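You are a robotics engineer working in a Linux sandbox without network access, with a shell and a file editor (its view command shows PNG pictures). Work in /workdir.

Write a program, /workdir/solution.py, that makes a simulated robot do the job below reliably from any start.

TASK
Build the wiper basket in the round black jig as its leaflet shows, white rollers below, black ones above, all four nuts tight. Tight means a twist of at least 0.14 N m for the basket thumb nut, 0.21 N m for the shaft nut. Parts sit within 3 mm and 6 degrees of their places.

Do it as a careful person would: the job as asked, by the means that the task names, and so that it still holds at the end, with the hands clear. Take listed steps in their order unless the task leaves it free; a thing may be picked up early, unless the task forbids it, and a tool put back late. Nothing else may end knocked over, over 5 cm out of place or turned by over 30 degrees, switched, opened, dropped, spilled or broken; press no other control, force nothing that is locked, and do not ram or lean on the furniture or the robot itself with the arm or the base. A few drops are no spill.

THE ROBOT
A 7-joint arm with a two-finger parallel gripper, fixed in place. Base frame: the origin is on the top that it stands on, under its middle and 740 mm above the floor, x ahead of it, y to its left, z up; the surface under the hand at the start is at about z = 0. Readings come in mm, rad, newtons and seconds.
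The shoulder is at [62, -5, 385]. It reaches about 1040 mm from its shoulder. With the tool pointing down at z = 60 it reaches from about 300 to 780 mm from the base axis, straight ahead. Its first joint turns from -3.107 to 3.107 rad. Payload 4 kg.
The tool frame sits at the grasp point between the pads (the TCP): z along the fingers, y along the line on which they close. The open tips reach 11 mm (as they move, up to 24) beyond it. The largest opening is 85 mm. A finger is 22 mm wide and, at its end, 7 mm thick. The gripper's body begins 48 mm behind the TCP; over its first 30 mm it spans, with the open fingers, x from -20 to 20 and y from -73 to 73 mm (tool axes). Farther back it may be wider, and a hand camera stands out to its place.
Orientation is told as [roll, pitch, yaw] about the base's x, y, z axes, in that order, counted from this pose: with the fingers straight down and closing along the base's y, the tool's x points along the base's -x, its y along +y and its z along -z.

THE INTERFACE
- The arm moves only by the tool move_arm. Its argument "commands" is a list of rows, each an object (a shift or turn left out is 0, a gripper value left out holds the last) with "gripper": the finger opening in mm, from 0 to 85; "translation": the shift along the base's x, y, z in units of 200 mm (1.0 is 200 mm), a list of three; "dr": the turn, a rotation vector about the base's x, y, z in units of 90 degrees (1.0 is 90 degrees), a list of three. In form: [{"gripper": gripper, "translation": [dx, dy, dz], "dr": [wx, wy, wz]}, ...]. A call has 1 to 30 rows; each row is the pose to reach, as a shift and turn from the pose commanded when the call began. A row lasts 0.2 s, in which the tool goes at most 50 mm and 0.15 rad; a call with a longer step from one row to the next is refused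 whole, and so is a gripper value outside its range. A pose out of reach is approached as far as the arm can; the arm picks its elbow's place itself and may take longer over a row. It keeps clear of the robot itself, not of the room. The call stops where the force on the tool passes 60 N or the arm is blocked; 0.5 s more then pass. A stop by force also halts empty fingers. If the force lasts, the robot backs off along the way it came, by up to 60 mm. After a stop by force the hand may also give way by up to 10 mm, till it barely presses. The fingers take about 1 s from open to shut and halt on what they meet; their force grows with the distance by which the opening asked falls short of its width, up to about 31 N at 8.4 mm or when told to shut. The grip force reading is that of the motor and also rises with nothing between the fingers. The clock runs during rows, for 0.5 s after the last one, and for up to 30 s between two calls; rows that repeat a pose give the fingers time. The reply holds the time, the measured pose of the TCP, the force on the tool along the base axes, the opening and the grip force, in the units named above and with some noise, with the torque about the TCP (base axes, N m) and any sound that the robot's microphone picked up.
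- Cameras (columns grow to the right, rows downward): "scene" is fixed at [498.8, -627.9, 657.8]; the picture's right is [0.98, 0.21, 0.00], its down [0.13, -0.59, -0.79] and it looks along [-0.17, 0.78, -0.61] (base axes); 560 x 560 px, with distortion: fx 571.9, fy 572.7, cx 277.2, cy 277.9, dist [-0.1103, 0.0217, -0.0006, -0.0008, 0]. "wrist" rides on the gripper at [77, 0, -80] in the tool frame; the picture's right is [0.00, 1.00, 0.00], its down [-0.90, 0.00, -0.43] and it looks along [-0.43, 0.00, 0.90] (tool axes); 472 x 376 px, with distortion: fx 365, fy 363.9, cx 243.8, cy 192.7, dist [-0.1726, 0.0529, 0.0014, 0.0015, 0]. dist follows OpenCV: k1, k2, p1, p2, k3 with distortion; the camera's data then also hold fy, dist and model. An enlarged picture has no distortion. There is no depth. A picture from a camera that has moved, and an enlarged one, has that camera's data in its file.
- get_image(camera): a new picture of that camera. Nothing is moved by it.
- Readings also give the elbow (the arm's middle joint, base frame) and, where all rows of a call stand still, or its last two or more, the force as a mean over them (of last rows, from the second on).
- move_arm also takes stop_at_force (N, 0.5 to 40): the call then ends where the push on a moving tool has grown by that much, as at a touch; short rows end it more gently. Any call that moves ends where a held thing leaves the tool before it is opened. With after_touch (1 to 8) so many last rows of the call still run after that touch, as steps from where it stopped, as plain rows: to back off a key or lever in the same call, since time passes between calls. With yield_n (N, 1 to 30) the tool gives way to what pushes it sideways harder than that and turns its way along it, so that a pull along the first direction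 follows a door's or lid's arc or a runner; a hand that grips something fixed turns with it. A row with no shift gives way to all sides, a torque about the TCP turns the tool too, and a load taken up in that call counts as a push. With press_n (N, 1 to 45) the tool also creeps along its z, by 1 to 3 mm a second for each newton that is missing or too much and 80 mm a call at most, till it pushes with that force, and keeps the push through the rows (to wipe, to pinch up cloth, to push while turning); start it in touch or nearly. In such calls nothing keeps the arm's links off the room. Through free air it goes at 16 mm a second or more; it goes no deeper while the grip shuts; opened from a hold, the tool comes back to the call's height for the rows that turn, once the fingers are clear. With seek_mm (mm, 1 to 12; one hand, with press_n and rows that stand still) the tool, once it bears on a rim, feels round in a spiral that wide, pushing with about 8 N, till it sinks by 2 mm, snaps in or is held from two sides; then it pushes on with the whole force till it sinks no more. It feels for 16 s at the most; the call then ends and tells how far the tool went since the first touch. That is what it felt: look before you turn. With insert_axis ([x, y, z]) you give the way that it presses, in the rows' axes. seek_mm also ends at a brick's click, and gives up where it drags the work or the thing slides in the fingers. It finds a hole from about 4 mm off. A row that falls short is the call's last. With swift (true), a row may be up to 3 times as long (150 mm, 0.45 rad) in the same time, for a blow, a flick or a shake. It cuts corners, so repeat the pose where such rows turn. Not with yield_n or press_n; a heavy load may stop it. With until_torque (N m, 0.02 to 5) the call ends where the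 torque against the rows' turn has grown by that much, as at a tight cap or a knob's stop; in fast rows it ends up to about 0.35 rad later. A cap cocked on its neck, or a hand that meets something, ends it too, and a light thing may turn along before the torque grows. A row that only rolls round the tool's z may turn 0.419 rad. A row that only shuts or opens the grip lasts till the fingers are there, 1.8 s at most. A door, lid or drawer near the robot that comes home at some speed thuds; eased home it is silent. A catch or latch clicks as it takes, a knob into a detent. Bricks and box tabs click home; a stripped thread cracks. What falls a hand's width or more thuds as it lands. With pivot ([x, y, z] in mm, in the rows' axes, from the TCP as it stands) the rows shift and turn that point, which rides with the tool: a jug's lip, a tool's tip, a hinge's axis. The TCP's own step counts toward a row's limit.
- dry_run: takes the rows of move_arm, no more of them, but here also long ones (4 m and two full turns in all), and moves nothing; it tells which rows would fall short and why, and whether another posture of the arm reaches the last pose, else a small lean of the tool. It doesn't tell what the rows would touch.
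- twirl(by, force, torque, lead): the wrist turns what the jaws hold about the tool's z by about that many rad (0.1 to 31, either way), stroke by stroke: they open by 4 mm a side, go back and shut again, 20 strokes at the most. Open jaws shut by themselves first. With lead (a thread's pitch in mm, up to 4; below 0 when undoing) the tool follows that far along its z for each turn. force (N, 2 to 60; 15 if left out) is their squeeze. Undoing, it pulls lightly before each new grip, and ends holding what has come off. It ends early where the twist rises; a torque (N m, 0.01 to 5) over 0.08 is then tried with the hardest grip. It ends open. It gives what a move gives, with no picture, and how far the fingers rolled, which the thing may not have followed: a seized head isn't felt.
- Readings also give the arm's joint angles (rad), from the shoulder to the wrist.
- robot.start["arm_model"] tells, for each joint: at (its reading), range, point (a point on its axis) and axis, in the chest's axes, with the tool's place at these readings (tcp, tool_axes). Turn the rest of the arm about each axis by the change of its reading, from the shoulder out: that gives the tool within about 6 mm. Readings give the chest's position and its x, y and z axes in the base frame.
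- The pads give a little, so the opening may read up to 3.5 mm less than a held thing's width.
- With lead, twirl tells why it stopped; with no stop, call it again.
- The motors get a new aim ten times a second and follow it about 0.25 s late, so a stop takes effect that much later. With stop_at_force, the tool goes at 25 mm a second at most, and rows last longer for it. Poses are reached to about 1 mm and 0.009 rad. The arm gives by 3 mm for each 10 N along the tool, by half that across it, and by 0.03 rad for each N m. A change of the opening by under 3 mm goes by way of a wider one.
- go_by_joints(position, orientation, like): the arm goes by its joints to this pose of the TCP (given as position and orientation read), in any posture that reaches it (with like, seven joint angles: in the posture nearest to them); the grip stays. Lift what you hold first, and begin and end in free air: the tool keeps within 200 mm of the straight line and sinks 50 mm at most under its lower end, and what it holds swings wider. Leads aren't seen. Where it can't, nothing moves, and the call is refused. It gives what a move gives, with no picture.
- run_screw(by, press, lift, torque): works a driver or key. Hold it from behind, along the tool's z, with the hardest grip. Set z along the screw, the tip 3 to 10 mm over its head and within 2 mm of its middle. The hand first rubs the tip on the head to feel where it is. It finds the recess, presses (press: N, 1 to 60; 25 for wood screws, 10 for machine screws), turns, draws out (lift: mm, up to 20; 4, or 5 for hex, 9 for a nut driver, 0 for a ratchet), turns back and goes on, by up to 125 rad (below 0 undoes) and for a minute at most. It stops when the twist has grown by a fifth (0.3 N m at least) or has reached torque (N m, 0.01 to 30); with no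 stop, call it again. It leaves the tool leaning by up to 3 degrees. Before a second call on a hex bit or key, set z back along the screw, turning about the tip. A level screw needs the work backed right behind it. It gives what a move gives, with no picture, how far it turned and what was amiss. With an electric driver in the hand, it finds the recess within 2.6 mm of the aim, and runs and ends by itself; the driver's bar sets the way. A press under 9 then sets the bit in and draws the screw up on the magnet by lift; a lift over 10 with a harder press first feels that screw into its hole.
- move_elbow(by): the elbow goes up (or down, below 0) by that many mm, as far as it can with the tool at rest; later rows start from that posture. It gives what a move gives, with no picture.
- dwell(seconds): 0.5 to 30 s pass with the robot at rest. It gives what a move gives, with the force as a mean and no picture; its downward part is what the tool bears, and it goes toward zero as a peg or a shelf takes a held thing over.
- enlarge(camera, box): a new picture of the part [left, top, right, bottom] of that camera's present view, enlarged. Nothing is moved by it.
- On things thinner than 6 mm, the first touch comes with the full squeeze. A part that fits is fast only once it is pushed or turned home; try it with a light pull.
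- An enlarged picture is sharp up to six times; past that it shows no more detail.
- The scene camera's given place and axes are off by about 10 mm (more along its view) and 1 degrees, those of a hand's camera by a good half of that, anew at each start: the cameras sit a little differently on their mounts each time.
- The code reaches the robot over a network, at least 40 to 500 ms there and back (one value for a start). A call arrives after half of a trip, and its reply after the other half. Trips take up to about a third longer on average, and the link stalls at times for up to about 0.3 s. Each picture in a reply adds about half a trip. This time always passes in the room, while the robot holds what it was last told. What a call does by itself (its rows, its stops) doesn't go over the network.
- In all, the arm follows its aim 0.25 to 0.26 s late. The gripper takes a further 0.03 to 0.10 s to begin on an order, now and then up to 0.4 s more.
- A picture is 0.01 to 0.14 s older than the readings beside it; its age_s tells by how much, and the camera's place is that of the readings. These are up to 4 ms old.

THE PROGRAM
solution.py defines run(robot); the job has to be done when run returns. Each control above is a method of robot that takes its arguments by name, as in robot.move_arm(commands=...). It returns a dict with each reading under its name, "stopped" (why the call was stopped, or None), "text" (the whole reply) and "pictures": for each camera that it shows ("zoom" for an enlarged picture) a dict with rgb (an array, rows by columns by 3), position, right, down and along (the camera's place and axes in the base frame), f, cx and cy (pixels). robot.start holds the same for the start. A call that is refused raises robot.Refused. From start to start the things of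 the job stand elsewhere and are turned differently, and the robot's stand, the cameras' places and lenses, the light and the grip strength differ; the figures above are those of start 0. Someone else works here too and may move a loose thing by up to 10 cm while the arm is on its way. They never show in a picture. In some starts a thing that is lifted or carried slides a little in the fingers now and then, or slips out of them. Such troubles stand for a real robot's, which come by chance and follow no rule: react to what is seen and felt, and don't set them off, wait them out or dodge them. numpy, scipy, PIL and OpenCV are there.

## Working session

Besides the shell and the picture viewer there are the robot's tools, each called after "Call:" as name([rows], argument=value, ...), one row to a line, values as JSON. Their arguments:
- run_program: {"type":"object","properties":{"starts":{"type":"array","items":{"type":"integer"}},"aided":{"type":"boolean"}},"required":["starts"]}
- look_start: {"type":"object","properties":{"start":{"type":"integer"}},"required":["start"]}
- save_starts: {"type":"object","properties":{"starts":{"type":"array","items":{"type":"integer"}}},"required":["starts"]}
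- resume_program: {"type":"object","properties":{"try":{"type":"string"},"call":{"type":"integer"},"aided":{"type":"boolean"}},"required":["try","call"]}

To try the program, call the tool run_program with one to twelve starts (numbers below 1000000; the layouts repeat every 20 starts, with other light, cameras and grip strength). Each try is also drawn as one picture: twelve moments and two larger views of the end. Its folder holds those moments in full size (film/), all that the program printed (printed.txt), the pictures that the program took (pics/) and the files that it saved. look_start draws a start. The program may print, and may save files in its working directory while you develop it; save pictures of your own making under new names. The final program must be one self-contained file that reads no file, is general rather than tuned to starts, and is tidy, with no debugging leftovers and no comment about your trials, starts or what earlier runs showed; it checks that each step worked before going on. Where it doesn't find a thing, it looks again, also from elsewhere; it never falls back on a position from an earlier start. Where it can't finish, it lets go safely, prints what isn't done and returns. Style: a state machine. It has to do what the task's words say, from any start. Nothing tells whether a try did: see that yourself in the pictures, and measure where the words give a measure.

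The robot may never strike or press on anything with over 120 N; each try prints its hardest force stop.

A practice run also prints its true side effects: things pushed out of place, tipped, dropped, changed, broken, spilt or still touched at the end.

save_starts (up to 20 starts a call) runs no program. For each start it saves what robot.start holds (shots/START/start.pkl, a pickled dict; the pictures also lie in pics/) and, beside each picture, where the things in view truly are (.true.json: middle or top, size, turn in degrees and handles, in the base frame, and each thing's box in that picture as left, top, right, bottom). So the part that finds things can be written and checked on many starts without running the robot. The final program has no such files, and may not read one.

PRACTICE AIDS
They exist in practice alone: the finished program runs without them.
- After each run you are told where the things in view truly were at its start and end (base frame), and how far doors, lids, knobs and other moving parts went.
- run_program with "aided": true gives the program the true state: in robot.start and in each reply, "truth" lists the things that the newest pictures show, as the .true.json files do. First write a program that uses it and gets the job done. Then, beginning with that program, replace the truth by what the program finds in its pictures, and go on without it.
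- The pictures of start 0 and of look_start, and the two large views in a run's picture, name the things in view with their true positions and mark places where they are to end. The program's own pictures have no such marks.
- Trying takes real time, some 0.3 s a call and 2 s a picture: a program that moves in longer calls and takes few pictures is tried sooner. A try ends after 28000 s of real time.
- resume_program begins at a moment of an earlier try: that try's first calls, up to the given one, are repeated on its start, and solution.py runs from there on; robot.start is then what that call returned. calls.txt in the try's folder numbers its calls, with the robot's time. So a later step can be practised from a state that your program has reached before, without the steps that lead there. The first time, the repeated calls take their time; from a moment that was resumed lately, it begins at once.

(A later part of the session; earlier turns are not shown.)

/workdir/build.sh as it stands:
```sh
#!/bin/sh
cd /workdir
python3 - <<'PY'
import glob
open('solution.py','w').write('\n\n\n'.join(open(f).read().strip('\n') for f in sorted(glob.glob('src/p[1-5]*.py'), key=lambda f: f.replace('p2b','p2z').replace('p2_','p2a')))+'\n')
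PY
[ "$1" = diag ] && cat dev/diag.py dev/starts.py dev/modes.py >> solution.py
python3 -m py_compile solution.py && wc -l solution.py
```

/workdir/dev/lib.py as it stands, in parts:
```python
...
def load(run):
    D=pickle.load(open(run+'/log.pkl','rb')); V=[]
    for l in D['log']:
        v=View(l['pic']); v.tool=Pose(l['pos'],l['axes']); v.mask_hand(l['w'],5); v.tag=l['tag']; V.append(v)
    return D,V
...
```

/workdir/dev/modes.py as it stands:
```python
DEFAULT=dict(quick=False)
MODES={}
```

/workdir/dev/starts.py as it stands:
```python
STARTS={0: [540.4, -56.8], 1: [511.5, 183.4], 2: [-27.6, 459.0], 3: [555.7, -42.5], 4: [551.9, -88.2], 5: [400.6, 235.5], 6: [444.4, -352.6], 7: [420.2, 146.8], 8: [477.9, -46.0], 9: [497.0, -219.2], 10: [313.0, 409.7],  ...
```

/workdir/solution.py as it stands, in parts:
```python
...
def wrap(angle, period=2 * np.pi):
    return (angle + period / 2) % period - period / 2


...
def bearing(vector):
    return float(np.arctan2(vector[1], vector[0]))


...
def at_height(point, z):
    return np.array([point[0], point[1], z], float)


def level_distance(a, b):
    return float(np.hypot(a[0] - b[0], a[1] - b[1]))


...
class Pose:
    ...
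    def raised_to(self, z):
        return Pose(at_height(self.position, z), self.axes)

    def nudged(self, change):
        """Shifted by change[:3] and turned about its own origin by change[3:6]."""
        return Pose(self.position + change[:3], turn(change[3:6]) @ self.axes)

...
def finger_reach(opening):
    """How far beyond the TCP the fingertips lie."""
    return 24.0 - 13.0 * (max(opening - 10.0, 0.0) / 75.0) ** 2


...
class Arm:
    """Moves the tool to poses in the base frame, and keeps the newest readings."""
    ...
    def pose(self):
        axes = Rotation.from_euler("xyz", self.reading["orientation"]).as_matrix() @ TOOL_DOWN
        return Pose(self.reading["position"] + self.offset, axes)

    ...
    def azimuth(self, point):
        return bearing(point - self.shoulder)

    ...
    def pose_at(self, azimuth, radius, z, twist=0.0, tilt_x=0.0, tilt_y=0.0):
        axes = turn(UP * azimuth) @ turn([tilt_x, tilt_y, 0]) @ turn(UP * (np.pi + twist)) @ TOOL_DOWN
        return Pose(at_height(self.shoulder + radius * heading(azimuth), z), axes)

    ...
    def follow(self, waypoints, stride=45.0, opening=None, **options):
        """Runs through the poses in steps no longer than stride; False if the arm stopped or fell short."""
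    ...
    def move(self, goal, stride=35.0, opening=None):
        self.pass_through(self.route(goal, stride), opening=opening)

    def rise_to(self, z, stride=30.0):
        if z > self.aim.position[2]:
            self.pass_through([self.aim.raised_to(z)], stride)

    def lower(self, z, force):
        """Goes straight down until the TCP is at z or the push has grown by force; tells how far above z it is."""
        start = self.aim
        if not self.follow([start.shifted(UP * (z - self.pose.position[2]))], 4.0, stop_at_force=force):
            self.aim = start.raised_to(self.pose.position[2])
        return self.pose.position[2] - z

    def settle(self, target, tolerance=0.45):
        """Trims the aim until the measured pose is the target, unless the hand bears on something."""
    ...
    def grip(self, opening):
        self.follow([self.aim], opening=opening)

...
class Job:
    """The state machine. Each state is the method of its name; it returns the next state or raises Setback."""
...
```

```bash
cd /workdir && python3 -c "
import pickle
L=pickle.load(open('runs/034_start9/log.pkl','rb'))
for x in L['views'][-1]['truth']: print(x)
"; grep -n "THUMB_NUT =\|SHAFT_NUT =" -A8 src/p1_core.py
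```

```text
{'name': 'rod cage', 'centre': [482.0, 155.0, 85.0], 'size': [101.0, 90.0, 155.0], 'yaw': -135.0, 'tilt': 0, 'foot_top_z': [8.0, 163.0]}
{'name': 'steel spider', 'centre': [477.0, 174.0, 129.0], 'size': [101.0, 90.0, 17.0], 'yaw': -15.0, 'tilt': 0, 'foot_top_z': [120.0, 137.0]}
{'name': 'steel spider', 'centre': [462.0, 160.0, 73.0], 'size': [101.0, 90.0, 17.0], 'yaw': 105.0, 'tilt': 0, 'foot_top_z': [64.0, 81.0]}
{'name': 'white wiper roller', 'centre': [485.0, 210.0, 38.0], 'size': [24.0, 24.0, 50.0], 'yaw': 167.0, 'tilt': 0, 'foot_top_z': [13.0, 63.0]}
{'name': 'white wiper roller', 'centre': [427.0, 151.0, 38.0], 'size': [24.0, 24.0, 50.0], 'yaw': 22.0, 'tilt': 0, 'foot_top_z': [13.0, 63.0]}
{'name': 'white wiper roller', 'centre': [507.0, 129.0, 38.0], 'size': [24.0, 24.0, 50.0], 'yaw': -82.0, 'tilt': 0, 'foot_top_z': [13.0, 63.0]}
{'name': 'black wiper roller', 'centre': [487.0, 210.0, 94.0], 'size': [24.0, 24.0, 50.0], 'yaw': 169.0, 'tilt': 0, 'foot_top_z': [69.0, 119.0]}
{'name': 'black wiper roller', 'centre': [428.0, 151.0, 94.0], 'size': [24.0, 24.0, 50.0], 'yaw': -56.0, 'tilt': 0, 'foot_top_z': [69.0, 119.0]}
{'name': 'black wiper roller', 'centre': [508.0, 129.0, 94.0], 'size': [24.0, 24.0, 50.0], 'yaw': -148.0, 'tilt': 0, 'foot_top_z': [69.0, 119.0]}
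{'name': 'spacer tube', 'centre': [474.0, 163.0, 101.0], 'size': [22.0, 22.0, 39.0], 'yaw': 133.0, 'tilt': 0, 'foot_top_z': [81.0, 120.0]}
{'name': 'spreader dish', 'centre': [473.0, 163.0, 144.0], 'size': [58.0, 58.0, 14.0], 'yaw': 150.0, 'tilt': 0, 'foot_top_z': [137.0, 151.0]}
{'name': 'basket thumb nut', 'centre': [427.0, 151.0, 134.0], 'size': [24.0, 24.0, 16.0], 'yaw': 105.0, 'tilt': 0, 'foot_top_z': [126.0, 142.0]}
{'name': 'basket thumb nut', 'centre': [507.0, 129.0, 134.0], 'size': [24.0, 24.0, 16.0], 'yaw': 39.0, 'tilt': 0, 'foot_top_z': [126.0, 142.0]}
{'name': 'basket thumb nut', 'centre': [486.0, 209.0, 134.0], 'size': [24.0, 24.0, 16.0], 'yaw': -131.0, 'tilt': 0, 'foot_top_z': [126.0, 142.0]}
{'name': 'shaft nut', 'centre': [473.0, 163.0, 173.0], 'size': [28.0, 28.0, 26.0], 'yaw': 110.0, 'tilt': 0, 'foot_top_z': [160.0, 187.0]}
{'name': 'roller peg stand', 'centre': [400.0, -67.0, 11.0], 'size': [136.0, 88.0, 22.0], 'yaw': -135.0, 'tilt': 0, 'foot_top_z': [0.0, 22.0]}
142:THUMB_NUT = Shape("thumb nut", "brass", [(0, 0, 5.4, 15.7, 11.85), (0, 0, 0, 5.4, 7.5)],
143-                  [(0, 0, 16, 4.5, 1), (0, 0, 0, 4.5, -1)], grip=(24, 4), leans=(0.0, LYING, np.pi), tipped=(0.84,))
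144:SHAFT_NUT = Shape("shaft nut", "blue", [(0, 0, 12, 25.3, 14), (0, 0, 0, 12, 10)], [(0, 0, 0, 5.5, -1)],
145-                  grip=(28, 13), leans=(0.0, LYING, np.pi), tipped=(1.25,))
146-DISH = Shape("spreader dish", "steel", [(0, 0, 2, 12.3, 28.9)],
147-             [(0, 0, 12.3, 25.8, 1), (0, 0, 14, 10.7, 1), (0, 0, 14, 6.6, 1), (0, 0, 0, 6.6, -1)], grip=(58, 4))
148-SPIDER = Shape("spider", "steel", [(0, 0, PLATE, 17, 12.3)],
149-               [(0, 0, 17, 6.7, 1)] + [(x, y, PLATE, 4.7, 1) for x, y in RODS], grip=(24, 6.5), star=True)
150-CAGE = Shape("rod cage", "steel",
151-             [(0, 0, PLATE, 56.5, 9), (0, 0, 56.5, 143, 6), (0, 0, 143, SHAFT_TOP - 0.8, 4.8)]
152-             + [(x, y, PLATE, ROD_TOP - 0.8, 3.9) for x, y in RODS], grip=(12, 116), star=True)
```

```bash
cd /workdir && cat > dev/audit.py <<'EOF'


def run(robot):
    np.set_printoptions(precision=2,suppress=True,linewidth=200)
    job=Job.__new__(Job)
    st=dict(robot.start)
    arm=Arm.__new__(Arm); arm.robot=robot; arm.reading=robot.start; arm.offset=np.zeros(3); arm.aim=arm.pose
    arm.shoulder=np.array([62.,-5.,385.])
    arm.rise_to(300)
    def truth(): return robot.get_image(camera='scene')['truth']
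    T=truth()
    nuts=[t for t in T if 'nut' in t['name']]
    cage=[t for t in T if 'shaft nut' in t['name']][0]
    print(nuts)
    for n in nuts:
        c=np.array(n['centre']); thumb='thumb' in n['name']
        w,tips=(24,4) if thumb else (28,13)
        foot=at_height(c,n['foot_top_z'][0])
        out=bearing(c-np.array(cage['centre'])) if thumb else arm.azimuth(c)
        tw=wrap(out-arm.azimuth(c),np.pi)
        tool=arm.pose_at(arm.azimuth(c),level_distance(c,arm.shoulder),foot[2]+tips+finger_reach(w)+1,tw)
        arm.rise_to(260); arm.move(tool.raised_to(260),opening=w+10); arm.settle(tool.raised_to(260),1.0)
        print('lower',arm.lower(tool.position[2],6)); arm.settle(tool); arm.grip(0)
        # centre the hand on the nut by the side force
        print('grip',arm.opening,arm.reading['contact_force'],arm.reading['wrist_torque'],arm.reading['grip_force'])
        y0=arm.pose.yaw; row=[]
        def yaw():
            return min([t for t in truth() if t['name']==n['name']],key=lambda t:np.linalg.norm(np.array(t['centre'])-c))['yaw']
        a0=yaw(); b0=[t for t in T if t['name']=='rod cage'][0]['yaw']
        for k in range(24):
            arm.follow([arm.aim.nudged(np.r_[0,0,0,0,0,-0.008])]*4)
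            r=robot.dwell(seconds=0.8)
            TT=truth()
            a=min([t for t in TT if t['name']==n['name']],key=lambda t:np.linalg.norm(np.array(t['centre'])-c))['yaw']
            b=[t for t in TT if t['name']=='rod cage'][0]['yaw']
            tq=r['wrist_torque'][2]; row.append('%.1f:%.2f:%d,%d'%(np.degrees(wrap(arm.pose.yaw-y0)),tq,a-a0,b-b0))
            if a-a0-(b-b0)<=-3: break
        print('audit',n['name'],c,a0,' '.join(row))
        arm.grip(w+10); arm.rise_to(arm.pose.position[2]+60,12)
EOF
./build.sh && cat dev/audit.py >> solution.py && python3 -m py_compile solution.py
```

```text
1792 solution.py
```

Call:
resume_program(try="034_start9", call=599, aided=true)

```text
start 9: the program ran to its end; ended at 1622 s after 239 calls; force stops 0; side effects: none; picture: runs/035_start9/film.png
truly, at the start (base frame, mm): rod cage middle [754.0, 285.0, 77.0], turned -150.0 degrees; steel spider middle [585.0, 428.0, 9.0], turned -64.0 degrees; steel spider middle [454.0, 354.0, 9.0], turned 147.0 degrees; white wiper roller middle [293.0, -2.0, 25.0], turned 146.0 degrees; white wiper roller middle [299.0, -121.0, 25.0], turned -49.0 degrees; white wiper roller middle [545.0, 233.0, 25.0], turned -35.0 degrees; black wiper roller middle [487.0, 204.0, 33.0], turned 148.0 degrees; black wiper roller middle [227.0, 209.0, 25.0], turned -36.0 degrees; black wiper roller middle [470.0, 111.0, 34.0], turned -130.0 degrees; spacer tube middle [287.0, 229.0, 19.0], turned 147.0 degrees; spreader dish middle [580.0, 51.0, 7.0], turned -135.0 degrees; basket thumb nut middle [317.0, 70.0, 8.0], turned 104.0 degrees; basket thumb nut middle [571.0, 193.0, 8.0], turned 101.0 degrees; basket thumb nut middle [351.0, 246.0, 8.0], turned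 -118.0 degrees; shaft nut middle [398.0, 49.0, 13.0], turned 55.0 degrees; lint-free wipe carton middle [491.0, -350.0, 40.0], turned -141.0 degrees
truly, at the end (base frame, mm): rod cage middle [482.0, 154.0, 85.0], turned -136.0 degrees; steel spider middle [477.0, 175.0, 129.0], turned -16.0 degrees; steel spider middle [462.0, 160.0, 73.0], turned 105.0 degrees; white wiper roller middle [486.0, 209.0, 38.0], turned 165.0 degrees; white wiper roller middle [427.0, 151.0, 38.0], turned 23.0 degrees; white wiper roller middle [507.0, 128.0, 38.0], turned -82.0 degrees; black wiper roller middle [487.0, 209.0, 94.0], turned 169.0 degrees; black wiper roller middle [427.0, 152.0, 94.0], turned -57.0 degrees; black wiper roller middle [507.0, 129.0, 94.0], turned -149.0 degrees; spreader dish middle [580.0, 51.0, 7.0], turned -135.0 degrees; basket thumb nut middle [317.0, 70.0, 8.0], turned 93.0 degrees; basket thumb nut middle [507.0, 128.0, 134.0], turned 40.0 degrees; basket thumb nut middle [486.0, 209.0, 140.0], turned -72.0 degrees; shaft nut middle [397.0, 48.0, 13.0], turned 51.0 degrees; roller peg stand middle [400.0, -67.0, 11.0], turned -135.0 degrees; bleed screw middle [180.0, -151.0, 26.0], turned -135.0 degrees
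[{'name': 'basket thumb nut', 'centre': [317.0, 70.0, 8.0], 'size': [24.0, 24.0, 16.0], 'yaw': 104.0, 'tilt': 0, 'foot_top_z': [0.0, 16.0]}, {'name': 'basket thumb nut', 'centre': [507.0, 129.0, 134.0], 'size': [24.0, 24.0, 16.0], 'yaw': 40.0, 'tilt': 0, 'foot_top_z': [126.0, 142.0]}, {'name': 'basket thumb nut', 'centre': [486.0, 209.0, 140.0], 'size': [24.0, 24.0, 16.0], 'yaw': -67.0, 'tilt': 0, 'foot_top_z': [132.0, 148.0]}, {'name': 'shaft nut', 'centre': [398.0, 49.0, 13.0], 'size': [28.0, 28.0, 26.0], 'yaw': 55.0, 'tilt': 0, 'foot_top_z': [0.0, 27.0]}]
lower 0.4529777777777788
grip 24.0 [0.5, -0.1, -0.4] [0.02, 0.02, 0.02] 21.7
audit basket thumb nut [317.  70.   8.] 40.0 -0.5:-0.03:0,0 -1.0:-0.03:0,0 -1.5:0.00:0,0 -2.0:0.02:0,0 -2.5:0.00:0,0 -2.5:0.00:0,0 -3.0:-0.01:0,0 -3.5:-0.01:0,0 -4.1:0.02:0,0 -4.6:-0.03:0,0 -5.2:0.05:0,0 -5.7:0.01:0,0 -5.7:0.02:0,0 -6.2:0.04:0,0 -6.8:0.03:0,0 -7.3:0.00:0,0 -7.9:-0.03:0,0 -8.4:0.01:0,0 -8.9:0.00:0,0 -9.4:0.00:0,0 -9.4:0.00:0,0 -10.2:-0.01:0,0 -10.7:-0.01:0,0 -11.2:0.02:0,0
lower -0.8470222222222219
grip 24.4 [0.4, 0.0, 0.7] [-0.01, -0.03, 0.01] 22.3
audit basket thumb nut [507. 129. 134.] 40.0 -0.4:0.06:0,0 -0.5:0.01:0,0 -1.3:0.06:0,0 -1.7:0.03:0,0 -2.2:0.06:0,0 -2.6:0.02:0,-1 -3.2:0.02:0,-1 -3.2:0.01:0,-1 -3.7:0.02:0,-1 -4.4:-0.05:0,-1 -4.8:-0.02:0,-1 -5.3:-0.04:0,-1 -6.0:0.01:0,-1 -6.4:-0.05:0,-1 -6.6:-0.10:0,-1 -7.2:-0.06:0,-1 -7.8:-0.06:0,-1 -8.0:-0.12:0,-1 -8.7:0.00:0,-1 -9.1:0.01:0,-1 -9.4:0.05:0,-1 -9.9:0.08:0,-1 -10.3:0.04:0,-1 -10.7:0.02:0,-1
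lower -0.7470222222221992
grip 23.5 [0.1, 0.1, 0.3] [-0.01, -0.05, -0.01] 22.0
audit basket thumb nut [486. 209. 140.] -68.0 0.0:0.03:0,-1 -0.4:0.06:0,-1 -1.2:0.00:-1,-1 -1.7:0.03:-1,-1 -2.1:0.01:-2,-1 -2.6:0.05:-2,-1 -3.1:0.00:-3,-1 -3.6:0.01:-3,-1 -4.0:0.04:-4,-1
lower -0.05119999999999436
grip 27.8 [0.6, 0.2, 0.2] [0.03, 0.0, -0.01] 22.2
audit shaft nut [398.  49.  13.] 55.0 0.0:0.03:0,-1 -0.5:0.00:0,-1 -1.0:0.01:-1,-1 -1.5:-0.01:-1,-1 -2.0:-0.01:-2,-1 -2.5:0.04:-2,-1 -3.0:0.01:-3,-1 -3.5:-0.02:-3,-1 -4.0:0.01:-4,-1
```

```bash
cd /workdir && cat dev/probe_tq.py | tail -50; echo ------; cat dev/probe_tq2.py | tail -50; ls runs
```

```text
import numpy as np
def run(robot):
    def yaw():
        T=robot.get_image(camera='wrist').get('truth') or []
        n=[t for t in T if t['centre'][2]>130 and 'nut' in t['name']]; c=[t for t in T if 'cage' in t['name']]
        return (n[0]['yaw'],c[0]['yaw'],n[0]['centre']) if n and c else None
    def tq(n=6):
        rs=[robot.move_arm(commands=[{}]) for _ in range(n)]
        return np.mean([r['wrist_torque'][2] for r in rs]),rs[-1]
    r=robot.twirl(by=5.4,lead=1.25,torque=0.2); print(r['text']); print(yaw())
    print('open',tq(10)[0])
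    r=robot.move_arm(commands=[{'gripper':0}]); print(r['text'])
    for k in range(26):
        r=robot.move_arm(commands=[{'dr':[0,0,-0.06/(np.pi/2)]}]); t0=r['wrist_torque'][2]
        t,r=tq()
        print(k,'yaw %.3f first %.2f tq %.3f'%(r['orientation'][2],t0,t),r['grip_width'],r['grip_force'],r['contact_force'],yaw())
------
import numpy as np
def run(robot):
    def yaw():
        T=robot.get_image(camera='wrist').get('truth') or []
        n=[t for t in T if t['centre'][2]>130 and 'nut' in t['name']]; c=[t for t in T if 'cage' in t['name']]
        return (n[0]['yaw'],c[0]['yaw'],n[0]['centre']) if n and c else None
    r=robot.twirl(by=6.2,lead=1.25); print(r['text']); print(yaw())
    for tq,step in ((0.12,0.1),(0.16,0.1),(0.18,0.1),(0.18,0.1),(0.2,0.1),(0.22,0.1),(0.25,0.1),(0.18,0.2),(0.2,0.2),(0.22,0.2),(0.25,0.2),(0.3,0.2)):
        r=robot.move_arm(commands=[{'gripper':0}]); y0=r['orientation'][2]
        n=int(round(1.0/step))
        r=robot.move_arm(commands=[{'dr':[0,0,-step*(k+1)/(np.pi/2)]} for k in range(n)],until_torque=tq)
        print(tq,step,'rolled %.3f'%(r['orientation'][2]-y0),r['wrist_torque'],r['stopped'],r['joint angles'],yaw())
        back=y0-r['orientation'][2]
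        robot.move_arm(commands=[{'gripper':36}])
        r=robot.move_arm(commands=[{'dr':[0,0,back*(k+1)/4/(np.pi/2)]} for k in range(4)])
002_start19
003_start19
004_start19
005_start19
006_start19
007_start19
008_start19
009_start0
009_start1
009_start2
009_start3
010_start19
011_start19
012_start0
012_start1
012_start19
012_start2
014_start0
015_start0
016_start0
016_start1
017_start2
017_start4
018_start13
018_start14
018_start18
018_start3
019_start13
020_start12
020_start13
020_start17
020_start6
021_start5
021_start9
022_start12
022_start9
023_start12
023_start9
024_start9
025_start9
026_start9
027_start9
028_start201
028_start207
028_start208
028_start210
028_start211
028_start215
028_start216
028_start219
029_start5000
029_start5102
029_start5204
029_start5306
029_start5408
029_start5510
029_start5612
029_start5714
029_start5816
029_start5918
031_start5102
032_start5000
033_start5000
034_start5000
034_start5102
034_start5207
034_start9
035_start9
```

```bash
cd /workdir && for r in 024 025 026 027; do echo "== $r"; grep -v '^\s*$' runs/${r}_start9/printed.txt | cut -c1-250 | tail -45; done
```

```text
== 024
{'by': 31, 'lead': 1.25, 'torque': 0.2} 789.4 6.51 5 the twist at the wrist rose to the torque asked for [-0.01, 0.02, 0.02] 35.9 0.0
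     ['wrist_torque: [-0.01, 0.02, 0.02]', 'grip_width: 35.9', 'grip_force: 0.0', 'fingers rolled: 6.51', 'strokes: 5', 'stopped: the twist at the wrist rose to the torque asked for']
     [([482.0, 155.0, 85.0], -136.0), ([508.0, 129.0, 134.0], 35.0)]
{'by': 3, 'lead': 1.25, 'torque': 0.2} 823.9 3.002 5 None [-0.04, -0.02, -0.02] 36.2 0.0
     ['wrist_torque: [-0.04, -0.02, -0.02]', 'grip_width: 36.2', 'grip_force: 0.0', 'fingers rolled: 3.002', 'strokes: 5']
     [([482.0, 155.0, 85.0], -136.0), ([508.0, 129.0, 134.0], 30.0)]
{'by': 3, 'lead': 1.25, 'torque': 0.26} 844.1 3.002 3 None [0.0, -0.02, 0.0] 36.2 0.1
     ['wrist_torque: [0.0, -0.02, 0.0]', 'grip_width: 36.2', 'grip_force: 0.1', 'fingers rolled: 3.002', 'strokes: 3']
     [([482.0, 154.0, 85.0], -136.0), ([507.0, 128.0, 134.0], 30.0)]
{'by': 3, 'lead': 1.25, 'torque': 0.34} 871.5 3.002 3 None [-0.02, -0.01, 0.0] 36.8 0.1
     ['wrist_torque: [-0.02, -0.01, 0.0]', 'grip_width: 36.8', 'grip_force: 0.1', 'fingers rolled: 3.002', 'strokes: 3']
     [([482.0, 154.0, 85.0], -136.0), ([507.0, 128.0, 134.0], 29.0)]
{'by': 31, 'lead': 1.25, 'torque': 0.45} 935.6 13.439 5 None [-0.04, 0.03, -0.02] 36.8 0.1
     ['wrist_torque: [-0.04, 0.03, -0.02]', 'grip_width: 36.8', 'grip_force: 0.1', 'fingers rolled: 13.439', 'strokes: 5']
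     [([482.0, 154.0, 85.0], -136.0), ([507.0, 128.0, 134.0], 29.0)]
{'by': 31, 'lead': 1.25, 'torque': 0.7} 1006.8 15.708 6 None [-0.04, -0.02, 0.0] 35.4 0.1
     ['wrist_torque: [-0.04, -0.02, 0.0]', 'grip_width: 35.4', 'grip_force: 0.1', 'fingers rolled: 15.708', 'strokes: 6']
     [([482.0, 154.0, 85.0], -136.0), ([507.0, 128.0, 134.0], 29.0)]
{'by': -1, 'lead': -1.25, 'force': 10} 1013.9 -0.995 1 None [-0.04, 0.02, -0.01] 35.4 0.0
     ['wrist_torque: [-0.04, 0.02, -0.01]', 'grip_width: 35.4', 'grip_force: 0.0', 'fingers rolled: -0.995', 'strokes: 1']
     [([482.0, 154.0, 85.0], -134.0), ([508.0, 129.0, 134.0], 31.0)]
{'by': -2, 'lead': -1.25, 'force': 31} 1032.1 -2.007 3 None [-0.01, 0.0, 0.0] 36.0 0.1
     ['wrist_torque: [-0.01, 0.0, 0.0]', 'grip_width: 36.0', 'grip_force: 0.1', 'fingers rolled: -2.007', 'strokes: 3']
     [([482.0, 154.0, 85.0], -134.0), ([508.0, 129.0, 134.0], 33.0)]
{'by': -2, 'lead': -1.25, 'torque': 0.4} 1044.7 -2.007 2 None [-0.02, -0.03, 0.01] 36.0 0.0
     ['wrist_torque: [-0.02, -0.03, 0.01]', 'grip_width: 36.0', 'grip_force: 0.0', 'fingers rolled: -2.007', 'strokes: 2']
     [([482.0, 154.0, 85.0], -134.0), ([508.0, 129.0, 134.0], 36.0)]
== 025
chest position: [0.0, 0.1, 384.8]
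chest axes: [[1.0, 0.0, 0.0], [0.0, 1.0, 0.0], [0.0, 0.0, 1.0]]
fingers rolled: 5.393
strokes: 3
(112.0, -135.0, [508.0, 129.0, 134.0])
open -0.003999999999999999
time: 783.9
position: [508.4, 128.6, 156.8]
orientation: [0.01, -0.017, 0.63]
contact_force: [1.0, 0.0, -0.2]
mean force: [0.27, 0.15, -0.23]
wrist_torque: [-0.03, 0.0, -0.02]
grip_width: 23.4
grip_force: 21.8
joint angles: [0.698, 0.764, 0.674, 1.799, -0.667, 0.806, -2.196]
elbow: [292.4, 183.7, 686.2]
joints allow a turn about the tool's z of: [1.222, -6.283]
chest position: [0.0, 0.1, 384.8]
chest axes: [[1.0, 0.0, 0.0], [0.0, 1.0, 0.0], [0.0, 0.0, 1.0]]
0 yaw 0.574 first 0.05 tq -0.003 23.4 22.0 [-0.9, 0.3, 0.2] (109.0, -135.0, [508.0, 129.0, 134.0])
1 yaw 0.508 first 0.04 tq 0.002 23.4 21.9 [-0.1, 0.2, 0.1] (105.0, -135.0, [508.0, 129.0, 134.0])
2 yaw 0.456 first -0.03 tq 0.008 23.4 21.1 [0.0, 0.6, -1.0] (102.0, -135.0, [508.0, 129.0, 134.0])
3 yaw 0.393 first -0.03 tq 0.012 23.4 21.8 [-0.1, -0.6, -0.9] (98.0, -135.0, [508.0, 129.0, 134.0])
4 yaw 0.332 first 0.00 tq 0.018 23.4 22.1 [-0.4, 0.0, -0.6] (95.0, -135.0, [508.0, 129.0, 134.0])
5 yaw 0.274 first 0.03 tq 0.013 23.4 21.9 [-0.1, 0.3, 0.3] (91.0, -135.0, [508.0, 129.0, 134.0])
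6 yaw 0.213 first 0.05 tq 0.003 23.4 21.8 [-0.3, 0.7, 0.3] (88.0, -135.0, [508.0, 129.0, 134.0])
7 yaw 0.150 first 0.03 tq 0.022 23.4 21.4 [0.0, 0.6, 2.7] (84.0, -135.0, [508.0, 129.0, 134.0])
8 yaw 0.092 first 0.01 tq 0.028 23.4 21.6 [-1.1, 0.9, 2.5] (81.0, -135.0, [508.0, 129.0, 134.0])
9 yaw 0.031 first 0.00 tq 0.007 23.4 21.6 [0.1, -0.7, 3.7] (77.0, -135.0, [508.0, 129.0, 134.0])
10 yaw -0.028 first 0.00 tq 0.018 23.4 22.0 [-0.1, 0.7, 0.0] (74.0, -135.0, [508.0, 129.0, 134.0])
11 yaw -0.085 first 0.00 tq 0.012 23.4 21.9 [0.8, -0.4, -0.3] (71.0, -135.0, [508.0, 129.0, 134.0])
12 yaw -0.152 first 0.05 tq 0.013 23.4 22.2 [0.1, 0.3, -0.4] (67.0, -135.0, [508.0, 129.0, 134.0])
13 yaw -0.213 first 0.01 tq -0.002 23.4 21.5 [-0.2, 0.4, 0.0] (63.0, -135.0, [508.0, 129.0, 134.0])
14 yaw -0.272 first 0.03 tq 0.007 23.4 22.0 [0.4, 0.0, 0.0] (60.0, -135.0, [508.0, 129.0, 134.0])
15 yaw -0.332 first 0.07 tq 0.017 23.4 22.4 [0.5, 0.3, 0.1] (56.0, -135.0, [508.0, 129.0, 134.0])
16 yaw -0.389 first 0.05 tq 0.018 23.4 21.8 [0.4, 0.1, 0.2] (53.0, -135.0, [508.0, 129.0, 134.0])
17 yaw -0.447 first 0.07 tq 0.057 23.4 22.0 [-0.4, 0.2, 0.7] (50.0, -135.0, [508.0, 129.0, 134.0])
18 yaw -0.506 first 0.09 tq 0.078 23.4 21.9 [-2.9, -0.8, 0.7] (47.0, -136.0, [508.0, 128.0, 134.0])
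19 yaw -0.571 first 0.12 tq 0.092 23.4 21.4 [-1.7, -0.7, -0.7] (44.0, -136.0, [507.0, 128.0, 134.0])
20 yaw -0.625 first 0.11 tq 0.117 23.4 22.1 [-1.7, -1.3, 0.5] (42.0, -136.0, [507.0, 128.0, 134.0])
21 yaw -0.689 first 0.15 tq 0.140 23.4 21.9 [-1.3, -3.3, 0.0] (39.0, -136.0, [507.0, 128.0, 134.0])
22 yaw -0.724 first 0.22 tq 0.183 23.4 21.9 [-1.9, -2.4, 0.1] (38.0, -136.0, [507.0, 128.0, 134.0])
23 yaw -0.728 first 0.17 tq 0.180 23.4 22.5 [-1.4, -1.7, 0.0] (38.0, -136.0, [508.0, 128.0, 134.0])
24 yaw -0.728 first 0.18 tq 0.165 23.4 22.1 [-1.5, -2.1, 0.3] (38.0, -136.0, [508.0, 129.0, 134.0])
25 yaw -0.730 first 0.15 tq 0.163 23.4 21.8 [-1.1, -2.7, -0.7] (38.0, -136.0, [508.0, 129.0, 134.0])
== 026
time: 772.8
position: [508.6, 128.1, 156.0]
orientation: [0.017, 0.0, -0.185]
contact_force: [0.4, -0.5, 0.0]
mean force: [0.01, 0.1, 0.07]
wrist_torque: [-0.01, 0.02, 0.02]
grip_width: 35.9
grip_force: 0.0
joint angles: [0.805, 0.836, 0.869, 1.798, -0.827, 0.909, -2.875]
elbow: [286.4, 221.7, 663.2]
chest position: [0.0, 0.1, 384.8]
chest axes: [[1.0, 0.0, 0.0], [0.0, 1.0, 0.0], [0.0, 0.0, 1.0]]
fingers rolled: 6.196
strokes: 3
(65.0, -135.0, [508.0, 129.0, 134.0])
0.12 0.1 rolled -0.337 [0.01, 0.05, -0.12] stopped in row 5: the torque grew by the amount asked; the commanded pose is now the measured one [0.927, 0.962, 1.124, 1.81, -1.019, 1.072, -3.067] (45.0, -135.0, [508.0, 129.0, 134.0])
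0.16 0.1 rolled -0.429 [0.0, 0.01, -0.06] stopped in row 6: the torque grew by the amount asked; the commanded pose is now the measured one [0.988, 1.082, 1.307, 1.815, -1.15, 1.229, -3.061] (41.0, -136.0, [507.0, 128.0, 134.0])
0.18 0.1 rolled -0.056 [-0.03, 0.02, -0.03] stopped in row 2: the torque grew by the amount asked; the commanded pose is now the measured one [0.967, 1.04, 1.244, 1.81, -1.105, 1.18, -2.71] (40.0, -136.0, [507.0, 128.0, 134.0])
0.18 0.1 rolled -0.049 [-0.04, 0.03, 0.05] stopped in row 2: the torque grew by the amount asked; the commanded pose is now the measured one [0.963, 1.037, 1.236, 1.806, -1.098, 1.175, -2.71] (36.0, -136.0, [507.0, 128.0, 134.0])
0.2 0.1 rolled -0.056 [-0.05, 0.04, 0.02] stopped in row 3: the torque grew by the amount asked; the commanded pose is now the measured one [0.963, 1.035, 1.234, 1.805, -1.093, 1.171, -2.724] (35.0, -136.0, [507.0, 128.0, 134.0])
0.22 0.1 rolled -0.076 [-0.06, 0.04, 0.03] stopped in row 3: the torque grew by the amount asked; the commanded pose is now the measured one [0.96, 1.033, 1.229, 1.799, -1.087, 1.169, -2.758] (34.0, -136.0, [507.0, 128.0, 134.0])
0.25 0.1 rolled -0.547 [-0.06, 0.01, 0.08] None [1.0, 1.557, 1.864, 1.806, -1.496, 1.852, -3.061] (33.0, -136.0, [507.0, 128.0, 134.0])
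0.18 0.2 rolled -0.073 [-0.01, 0.0, -0.15] stopped in row 2: the torque grew by the amount asked; the commanded pose is now the measured one [1.014, 1.445, 1.733, 1.799, -1.419, 1.71, -2.601] (30.0, -136.0, [507.0, 128.0, 134.0])
0.2 0.2 rolled -0.137 [0.03, 0.02, 0.01] stopped in row 3: the torque grew by the amount asked; the commanded pose is now the measured one [1.019, 1.442, 1.731, 1.803, -1.414, 1.703, -2.67] (29.0, -136.0, [507.0, 128.0, 134.0])
0.22 0.2 rolled -0.181 [-0.02, 0.01, 0.0] stopped in row 3: the torque grew by the amount asked; the commanded pose is now the measured one [1.019, 1.443, 1.731, 1.801, -1.412, 1.702, -2.716] (29.0, -136.0, [507.0, 128.0, 134.0])
0.25 0.2 rolled -0.539 [0.02, -0.02, 0.02] None [0.998, 1.567, 1.874, 1.803, -1.501, 1.868, -3.061] (30.0, -136.0, [508.0, 129.0, 134.0])
0.3 0.2 rolled -0.536 [0.03, -0.03, -0.01] None [0.988, 1.602, 1.916, 1.801, -1.525, 1.918, -3.056] (30.0, -136.0, [508.0, 129.0, 134.0])
== 027
time: 801.1
position: [507.9, 128.0, 156.4]
orientation: [0.008, -0.007, -0.264]
contact_force: [0.4, -0.5, 0.0]
mean force: [0.04, 0.05, 0.13]
wrist_torque: [-0.01, 0.02, 0.02]
grip_width: 35.9
grip_force: 0.0
joint angles: [0.827, 0.845, 0.897, 1.805, -0.84, 0.913, -2.948]
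elbow: [283.4, 228.7, 661.2]
chest position: [0.0, 0.1, 384.8]
chest axes: [[1.0, 0.0, 0.0], [0.0, 1.0, 0.0], [0.0, 0.0, 1.0]]
fingers rolled: 12.566
strokes: 5
(30.0, -136.0, [507.0, 128.0, 134.0])
time: 846.0
position: [507.5, 127.4, 155.8]
orientation: [-0.009, -0.005, 2.274]
contact_force: [0.0, 0.2, -0.1]
mean force: [-0.24, -0.07, -0.09]
wrist_torque: [0.02, 0.01, -0.01]
grip_width: 35.9
grip_force: 0.0
joint angles: [0.431, 0.691, 0.243, 1.785, -0.257, 0.691, -0.911]
elbow: [308.7, 106.6, 709.0]
chest position: [0.0, 0.1, 384.8]
chest axes: [[1.0, 0.0, 0.0], [0.0, 1.0, 0.0], [0.0, 0.0, 1.0]]
fingers rolled: 3.386
strokes: 5
stopped: the twist at the wrist rose to the torque asked for
(29.0, -136.0, [507.0, 128.0, 134.0])
```

```bash
cd /workdir && for r in runs/00[2-8]_* runs/01[01]_*; do echo "== $r $(grep -c . $r/printed.txt)"; grep -n "twirl" $r/solution.py | cut -c1-200 | head -4; done; grep -il "crack" runs/*/printed.txt; echo; for d in runs/028_* runs/034_* runs/02[0-3]_*; do echo -n "$d "; grep -h "^    held" $d/printed.txt | awk '{for(i=1;i<=NF;i++) if($i=="w") {print $(i+2)}}' | sort -n | tail -1; done
```

```text
== runs/002_start19 19
== runs/003_start19 54
== runs/004_start19 67
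== runs/005_start19 24
== runs/006_start19 111
== runs/007_start19 19
90:        a.r=robot.twirl(by=by,lead=1.25,torque=0.25)
== runs/008_start19 48
146:            a.r=robot.twirl(by=by,lead=lead,torque=tq)
== runs/010_start19 33
925:    def twirl(self, by, pitch, torque):
927:        self.reading = self.robot.twirl(by=by, lead=np.copysign(pitch, by), torque=torque)
1414:            ending = self.arm.twirl(31, step.pitch, step.torque)
1484:            elif name=='twirl': print('      twirl',r['fingers rolled'],r['position'],r['contact_force'],r['stopped'])
== runs/011_start19 250
925:    def twirl(self, by, pitch, torque):
927:        self.reading = self.robot.twirl(by=by, lead=np.copysign(pitch, by), torque=torque)
1414:            ending = self.arm.twirl(31, step.pitch, step.torque)
1484:            elif name=='twirl': print('      twirl',r['fingers rolled'],r['position'],r['contact_force'],r['stopped'])

runs/028_start201 38.4
runs/028_start207 25.6
runs/028_start208 37.7
runs/028_start210 27.3
runs/028_start211 43.4
runs/028_start215 40.3
runs/028_start216 45.3
runs/028_start219 37.5
runs/034_start5000 44.4
runs/034_start5102 44.7
runs/034_start5207 45.6
runs/034_start9 22.9
runs/020_start12 h
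runs/020_start13 h
runs/020_start17 h
runs/020_start6 h
runs/021_start5 h
runs/021_start9 h
runs/022_start12 runs/022_start9 runs/023_start12 runs/023_start9 
```

```bash
cd /workdir && grep -v '^\s*$' runs/008_start19/printed.txt | cut -c1-260; sed -n 135,160p runs/008_start19/solution.py; for d in runs/034_start5000 runs/034_start5102 runs/034_start5207; do echo == $d; grep "torque asked" $d/printed.txt | cut -c1-60; done
```

```text
CAGE
  servo 1 [0.1 0.  0.6] [ 0.    -0.    -0.001]
  at [ 1.4 -0.4  1.4]
  grip 11.4 36.1 [-0.4, 0.3, 0.3] None
  weigh [-0.02, -0.09, -4.45] [0.01, 0.02, -0.02] 11.4
  servo 1 [-0.2  0.   0.1] [ 0.003  0.001 -0.002]
go [474.6 163.3 146. ] n 3 real 1.4 t 28.4 p [474.8, 163.6, 158.6] F [-0.2, -0.3, -2.4] T [0.02, 0.02, -0.02] w 11.4 gf 36.4 q [0.478, 0.564, 0.091, 2.152, 0.033, 0.131, -0.204] stop stopped in row 3: the force on the tool changed by as much as was asked; the 
  weigh [-0.2, -0.17, -2.71] [-0.02, 0.05, -0.01] 11.4
  grip 40.9 0.3 [0.3, -0.4, -0.2] None
  truth [('rod cag', [482.0, 155.0, 85.0], 0)]
  servo 4 [-0.1  0.4  1. ] [-0.006 -0.003 -0.004]
  at [0.4 0.8 0.2]
  grip 23.3 35.4 [-1.2, -0.4, 0.0] None
  weigh [0.07, -0.13, -0.47] [0.02, -0.05, 0.01] 23.3
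go [486.9 209.7 168. ] n 2 real 2.6 t 50.4 p [485.6, 210.6, 167.3] F [0.2, 0.0, 0.3] T [0.03, 0.0, 0.03] w 23.3 gf 36.0 q [0.45, 0.682, -0.012, 1.731, 0.014, 0.726, -0.094] stop None rerr [ 0.001 -0.003 -0.001]
  servo 4 [0.361 0.108 0.3  ] [-0.001 -0.004 -0.003]
go [486.5 209.6 157.7] n 5 real 3.0 t 56.9 p [486.7, 210.3, 161.3] F [-0.5, 0.6, -0.8] T [-0.06, -0.07, -0.01] w 23.3 gf 35.8 q [0.445, 0.696, -0.016, 1.728, 0.014, 0.719, -0.087] stop stopped in row 5: the force on the tool changed by as much as was asked; th
  weigh [-0.1, 0.23, 0.26] [-0.07, -0.02, 0.01] 23.3
TW 3 real 13.857006311416626 t 67.2 p [485.2, 209.4, 160.6] F [-0.3, 0.5, -0.2] T [0.04, -0.02, 0.0] w 35.3 gf 0.0 q [0.923, 0.798, 0.754, 1.761, -0.7, 0.869, -2.468] stop None [0.002, -0.004, 0.522] 3.002 2 : 2
[('basket thumb nut', [486.0, 210.0, 140.0], 135.0, 0)]
TW 6.3 real 34.84464764595032 t 99.1 p [483.9, 209.4, 158.9] F [-0.8, 0.6, -0.6] T [0.02, -0.06, 0.02] w 35.3 gf 0.0 q [0.916, 0.796, 0.742, 1.765, -0.698, 0.864, -2.484] stop None [0.007, -0.002, 0.506] 6.301 3 : 3
[('basket thumb nut', [486.0, 210.0, 139.0], 134.0, 0)]
TW 31 real 72.7076210975647 t 170.2 p [486.3, 209.3, 156.4] F [-0.3, -0.1, -1.0] T [0.02, -0.01, 0.02] w 35.3 gf 0.0 q [0.983, 0.845, 0.86, 1.77, -0.803, 0.911, -2.936] stop None [0.003, -0.007, -0.03] 16.232 6 : 6
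[('basket thumb nut', [486.0, 209.0, 136.0], -77.0, 0)]
TW 31 real 78.91468334197998 t 234.4 p [486.4, 208.5, 154.6] F [-0.2, -0.7, -0.1] T [0.02, -0.01, 0.01] w 35.3 gf 0.2 q [0.763, 0.738, 0.485, 1.765, -0.489, 0.752, -1.709] stop the twist at the wrist rose to the torque asked for [-0.005, -0.011, 1.454] 11.903 
stopped: the twist at the wrist rose to the torque asked for
[('basket thumb nut', [486.0, 209.0, 134.0], -52.0, 0)]
  grip 35.3 0.0 [-0.1, 1.0, -0.4] None
  truth [('rod cag', [482.0, 155.0, 85.0], 0), ('basket ', [486.0, 209.0, 134.0], 0)]
  servo 4 [-0.7 -0.7  0.6] [ 0.    -0.004  0.004]
  at [-0.6  0.2 -0.5]
  grip 27.9 35.8 [0.6, 0.9, 0.5] None
  weigh [0.17, 0.13, -0.12] [-0.01, 0.02, -0.05] 27.9
go [474.6 163.3 204. ] n 1 real 1.3 t 255.9 p [474.9, 163.0, 205.0] F [0.7, 0.8, -0.4] T [-0.02, -0.01, 0.01] w 27.9 gf 35.8 q [0.4, 0.565, 0.037, 1.805, -0.023, 0.768, 0.017] stop None rerr [ 0.001  0.003 -0.001]
  servo 1 [-0.2  0.3  0.1] [-0.001 -0.004 -0.003]
go [474.8 163.  193.9] n 5 real 2.7 t 259.1 p [474.9, 163.0, 197.3] F [-0.3, 0.0, -0.1] T [0.04, 0.01, -0.01] w 27.9 gf 36.3 q [0.391, 0.583, 0.03, 1.805, -0.026, 0.757, 0.031] stop stopped in row 5: the force on the tool changed by as much as was asked; the c
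  weigh [-1.14, -0.45, 0.49] [0.0, 0.02, 0.02] 27.9
TW 3 real 14.56958556175232 t 269.3 p [474.8, 162.4, 196.2] F [0.5, -0.3, 0.0] T [0.01, -0.02, 0.0] w 41.0 gf 0.1 q [0.883, 0.686, 0.787, 1.833, -0.618, 0.885, -2.423] stop None [0.0, -0.002, 0.522] 3.002 2 : 2
[('shaft nut', [474.0, 162.0, 173.0], 45.0, 0)]
TW 6.3 real 39.24176621437073 t 301.4 p [473.1, 162.0, 195.2] F [0.0, -0.1, 0.4] T [0.03, 0.0, 0.01] w 41.0 gf 0.0 q [0.869, 0.679, 0.766, 1.84, -0.613, 0.874, -2.443] stop None [0.007, -0.002, 0.503] 6.301 3 : 3
[('shaft nut', [474.0, 163.0, 171.0], 44.0, 0)]
TW 31 real 75.90590810775757 t 361.4 p [473.3, 163.3, 193.2] F [-0.6, -0.1, 0.8] T [0.02, -0.02, 0.02] w 41.0 gf 0.1 q [0.983, 0.75, 0.942, 1.84, -0.73, 0.941, -3.047] stop None [-0.014, -0.007, -0.196] 13.265 5 : 5
[('shaft nut', [474.0, 163.0, 168.0], 4.0, 0)]
TW 31 real 95.81149482727051 t 441.7 p [473.9, 163.8, 191.1] F [-1.2, 0.7, 0.2] T [0.02, -0.02, -0.03] w 41.0 gf 0.0 q [0.777, 0.644, 0.593, 1.833, -0.471, 0.81, -1.789] stop the twist at the wrist rose to the torque asked for [-0.005, 0.007, 1.297] 15.149 7 :
stopped: the twist at the wrist rose to the torque asked for
[('shaft nut', [474.0, 163.0, 164.0], -141.0, 0)]
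  grip 36.4 0.0 [0.2, 0.1, -0.3] None
  truth [('rod cag', [482.0, 155.0, 85.0], 0), ('basket ', [485.0, 209.0, 134.0], 0), ('shaft n', [474.0, 163.0, 164.0], 0)]
        down(J,tool(y2),163+30.5+4,136+30.5+4); servo([*J,136+30.5+4],tool(y2)); a.pic(tag='rods')
        a.go([*J,zrel+30.5],tool(y2),step=5,stop_at_force=8); weigh(); leave(34)

    def nut(c,X,ztop,off,lead,tq,name):
        pick([c[0],c[1],off],tool(az(c)+np.pi),42); R=tool(az(J)+np.pi)
        a.go([*X,225],R,show=False); a.go([*X,ztop+off+4]);servo([*X,ztop+off+4],R)
        a.pic(box=[140,150,360,376])
        a.go(a.p-[0,0,10],step=2,stop_at_force=5); weigh()
        a.pic(box=[140,150,360,376])
        for by in [3,6.3,31,31,10]:
            t=time.time()
            a.r=robot.twirl(by=by,lead=lead,torque=tq)
            print('TW',by,'real',time.time()-t,a.brief(),a.r['orientation'],a.r['fingers rolled'],a.r['strokes'],a.r['text'].split('strokes')[-1])
            a.pic(box=[140,150,360,376]); print([(t['name'],t['centre'],t['yaw'],t['tilt']) for t in a.log[-1]['truth'] if name in t['name'] and t['centre'][2]>50])
            if a.r['stopped']: break
        leave(36)
    nut(T['basket thumb nut'][0]['centre'],rods[0],136,28,1.25,.2,'thumb')
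    nut(T['shaft nut'][0]['centre'],J,163,37,1.5,.3,'shaft')
    a.save()
== runs/034_start5000
      twirl 0.20020000000000002 1.693 3 722.7 [365.9, 83.7, 
      twirl 0.20020000000000002 0.367 2 958.2 [286.1, 61.8, 
      twirl 0.20020000000000002 0.663 2 1200.2 [343.7, 2.0, 
      twirl 0.30029999999999996 2.112 3 1490.2 [332.7, 48.9,
== runs/034_start5102
      twirl 0.20020000000000002 0.367 2 940.4 [317.6, 499.9,
      twirl 0.20020000000000002 1.71 3 1201.6 [246.7, 541.7,
      twirl 0.20020000000000002 2.129 3 1435.4 [244.7, 458.4
      twirl 0.30029999999999996 2.112 3 1700.6 [269.9, 499.8
== runs/034_start5207
      twirl 0.20020000000000002 0.367 2 1107.4 [318.0, 498.9
      twirl 0.20020000000000002 1.693 3 1353.6 [246.7, 540.9
      twirl 0.20020000000000002 2.112 3 1606.8 [245.8, 458.6
      twirl 0.30029999999999996 2.112 3 1892.9 [269.1, 499.7
```

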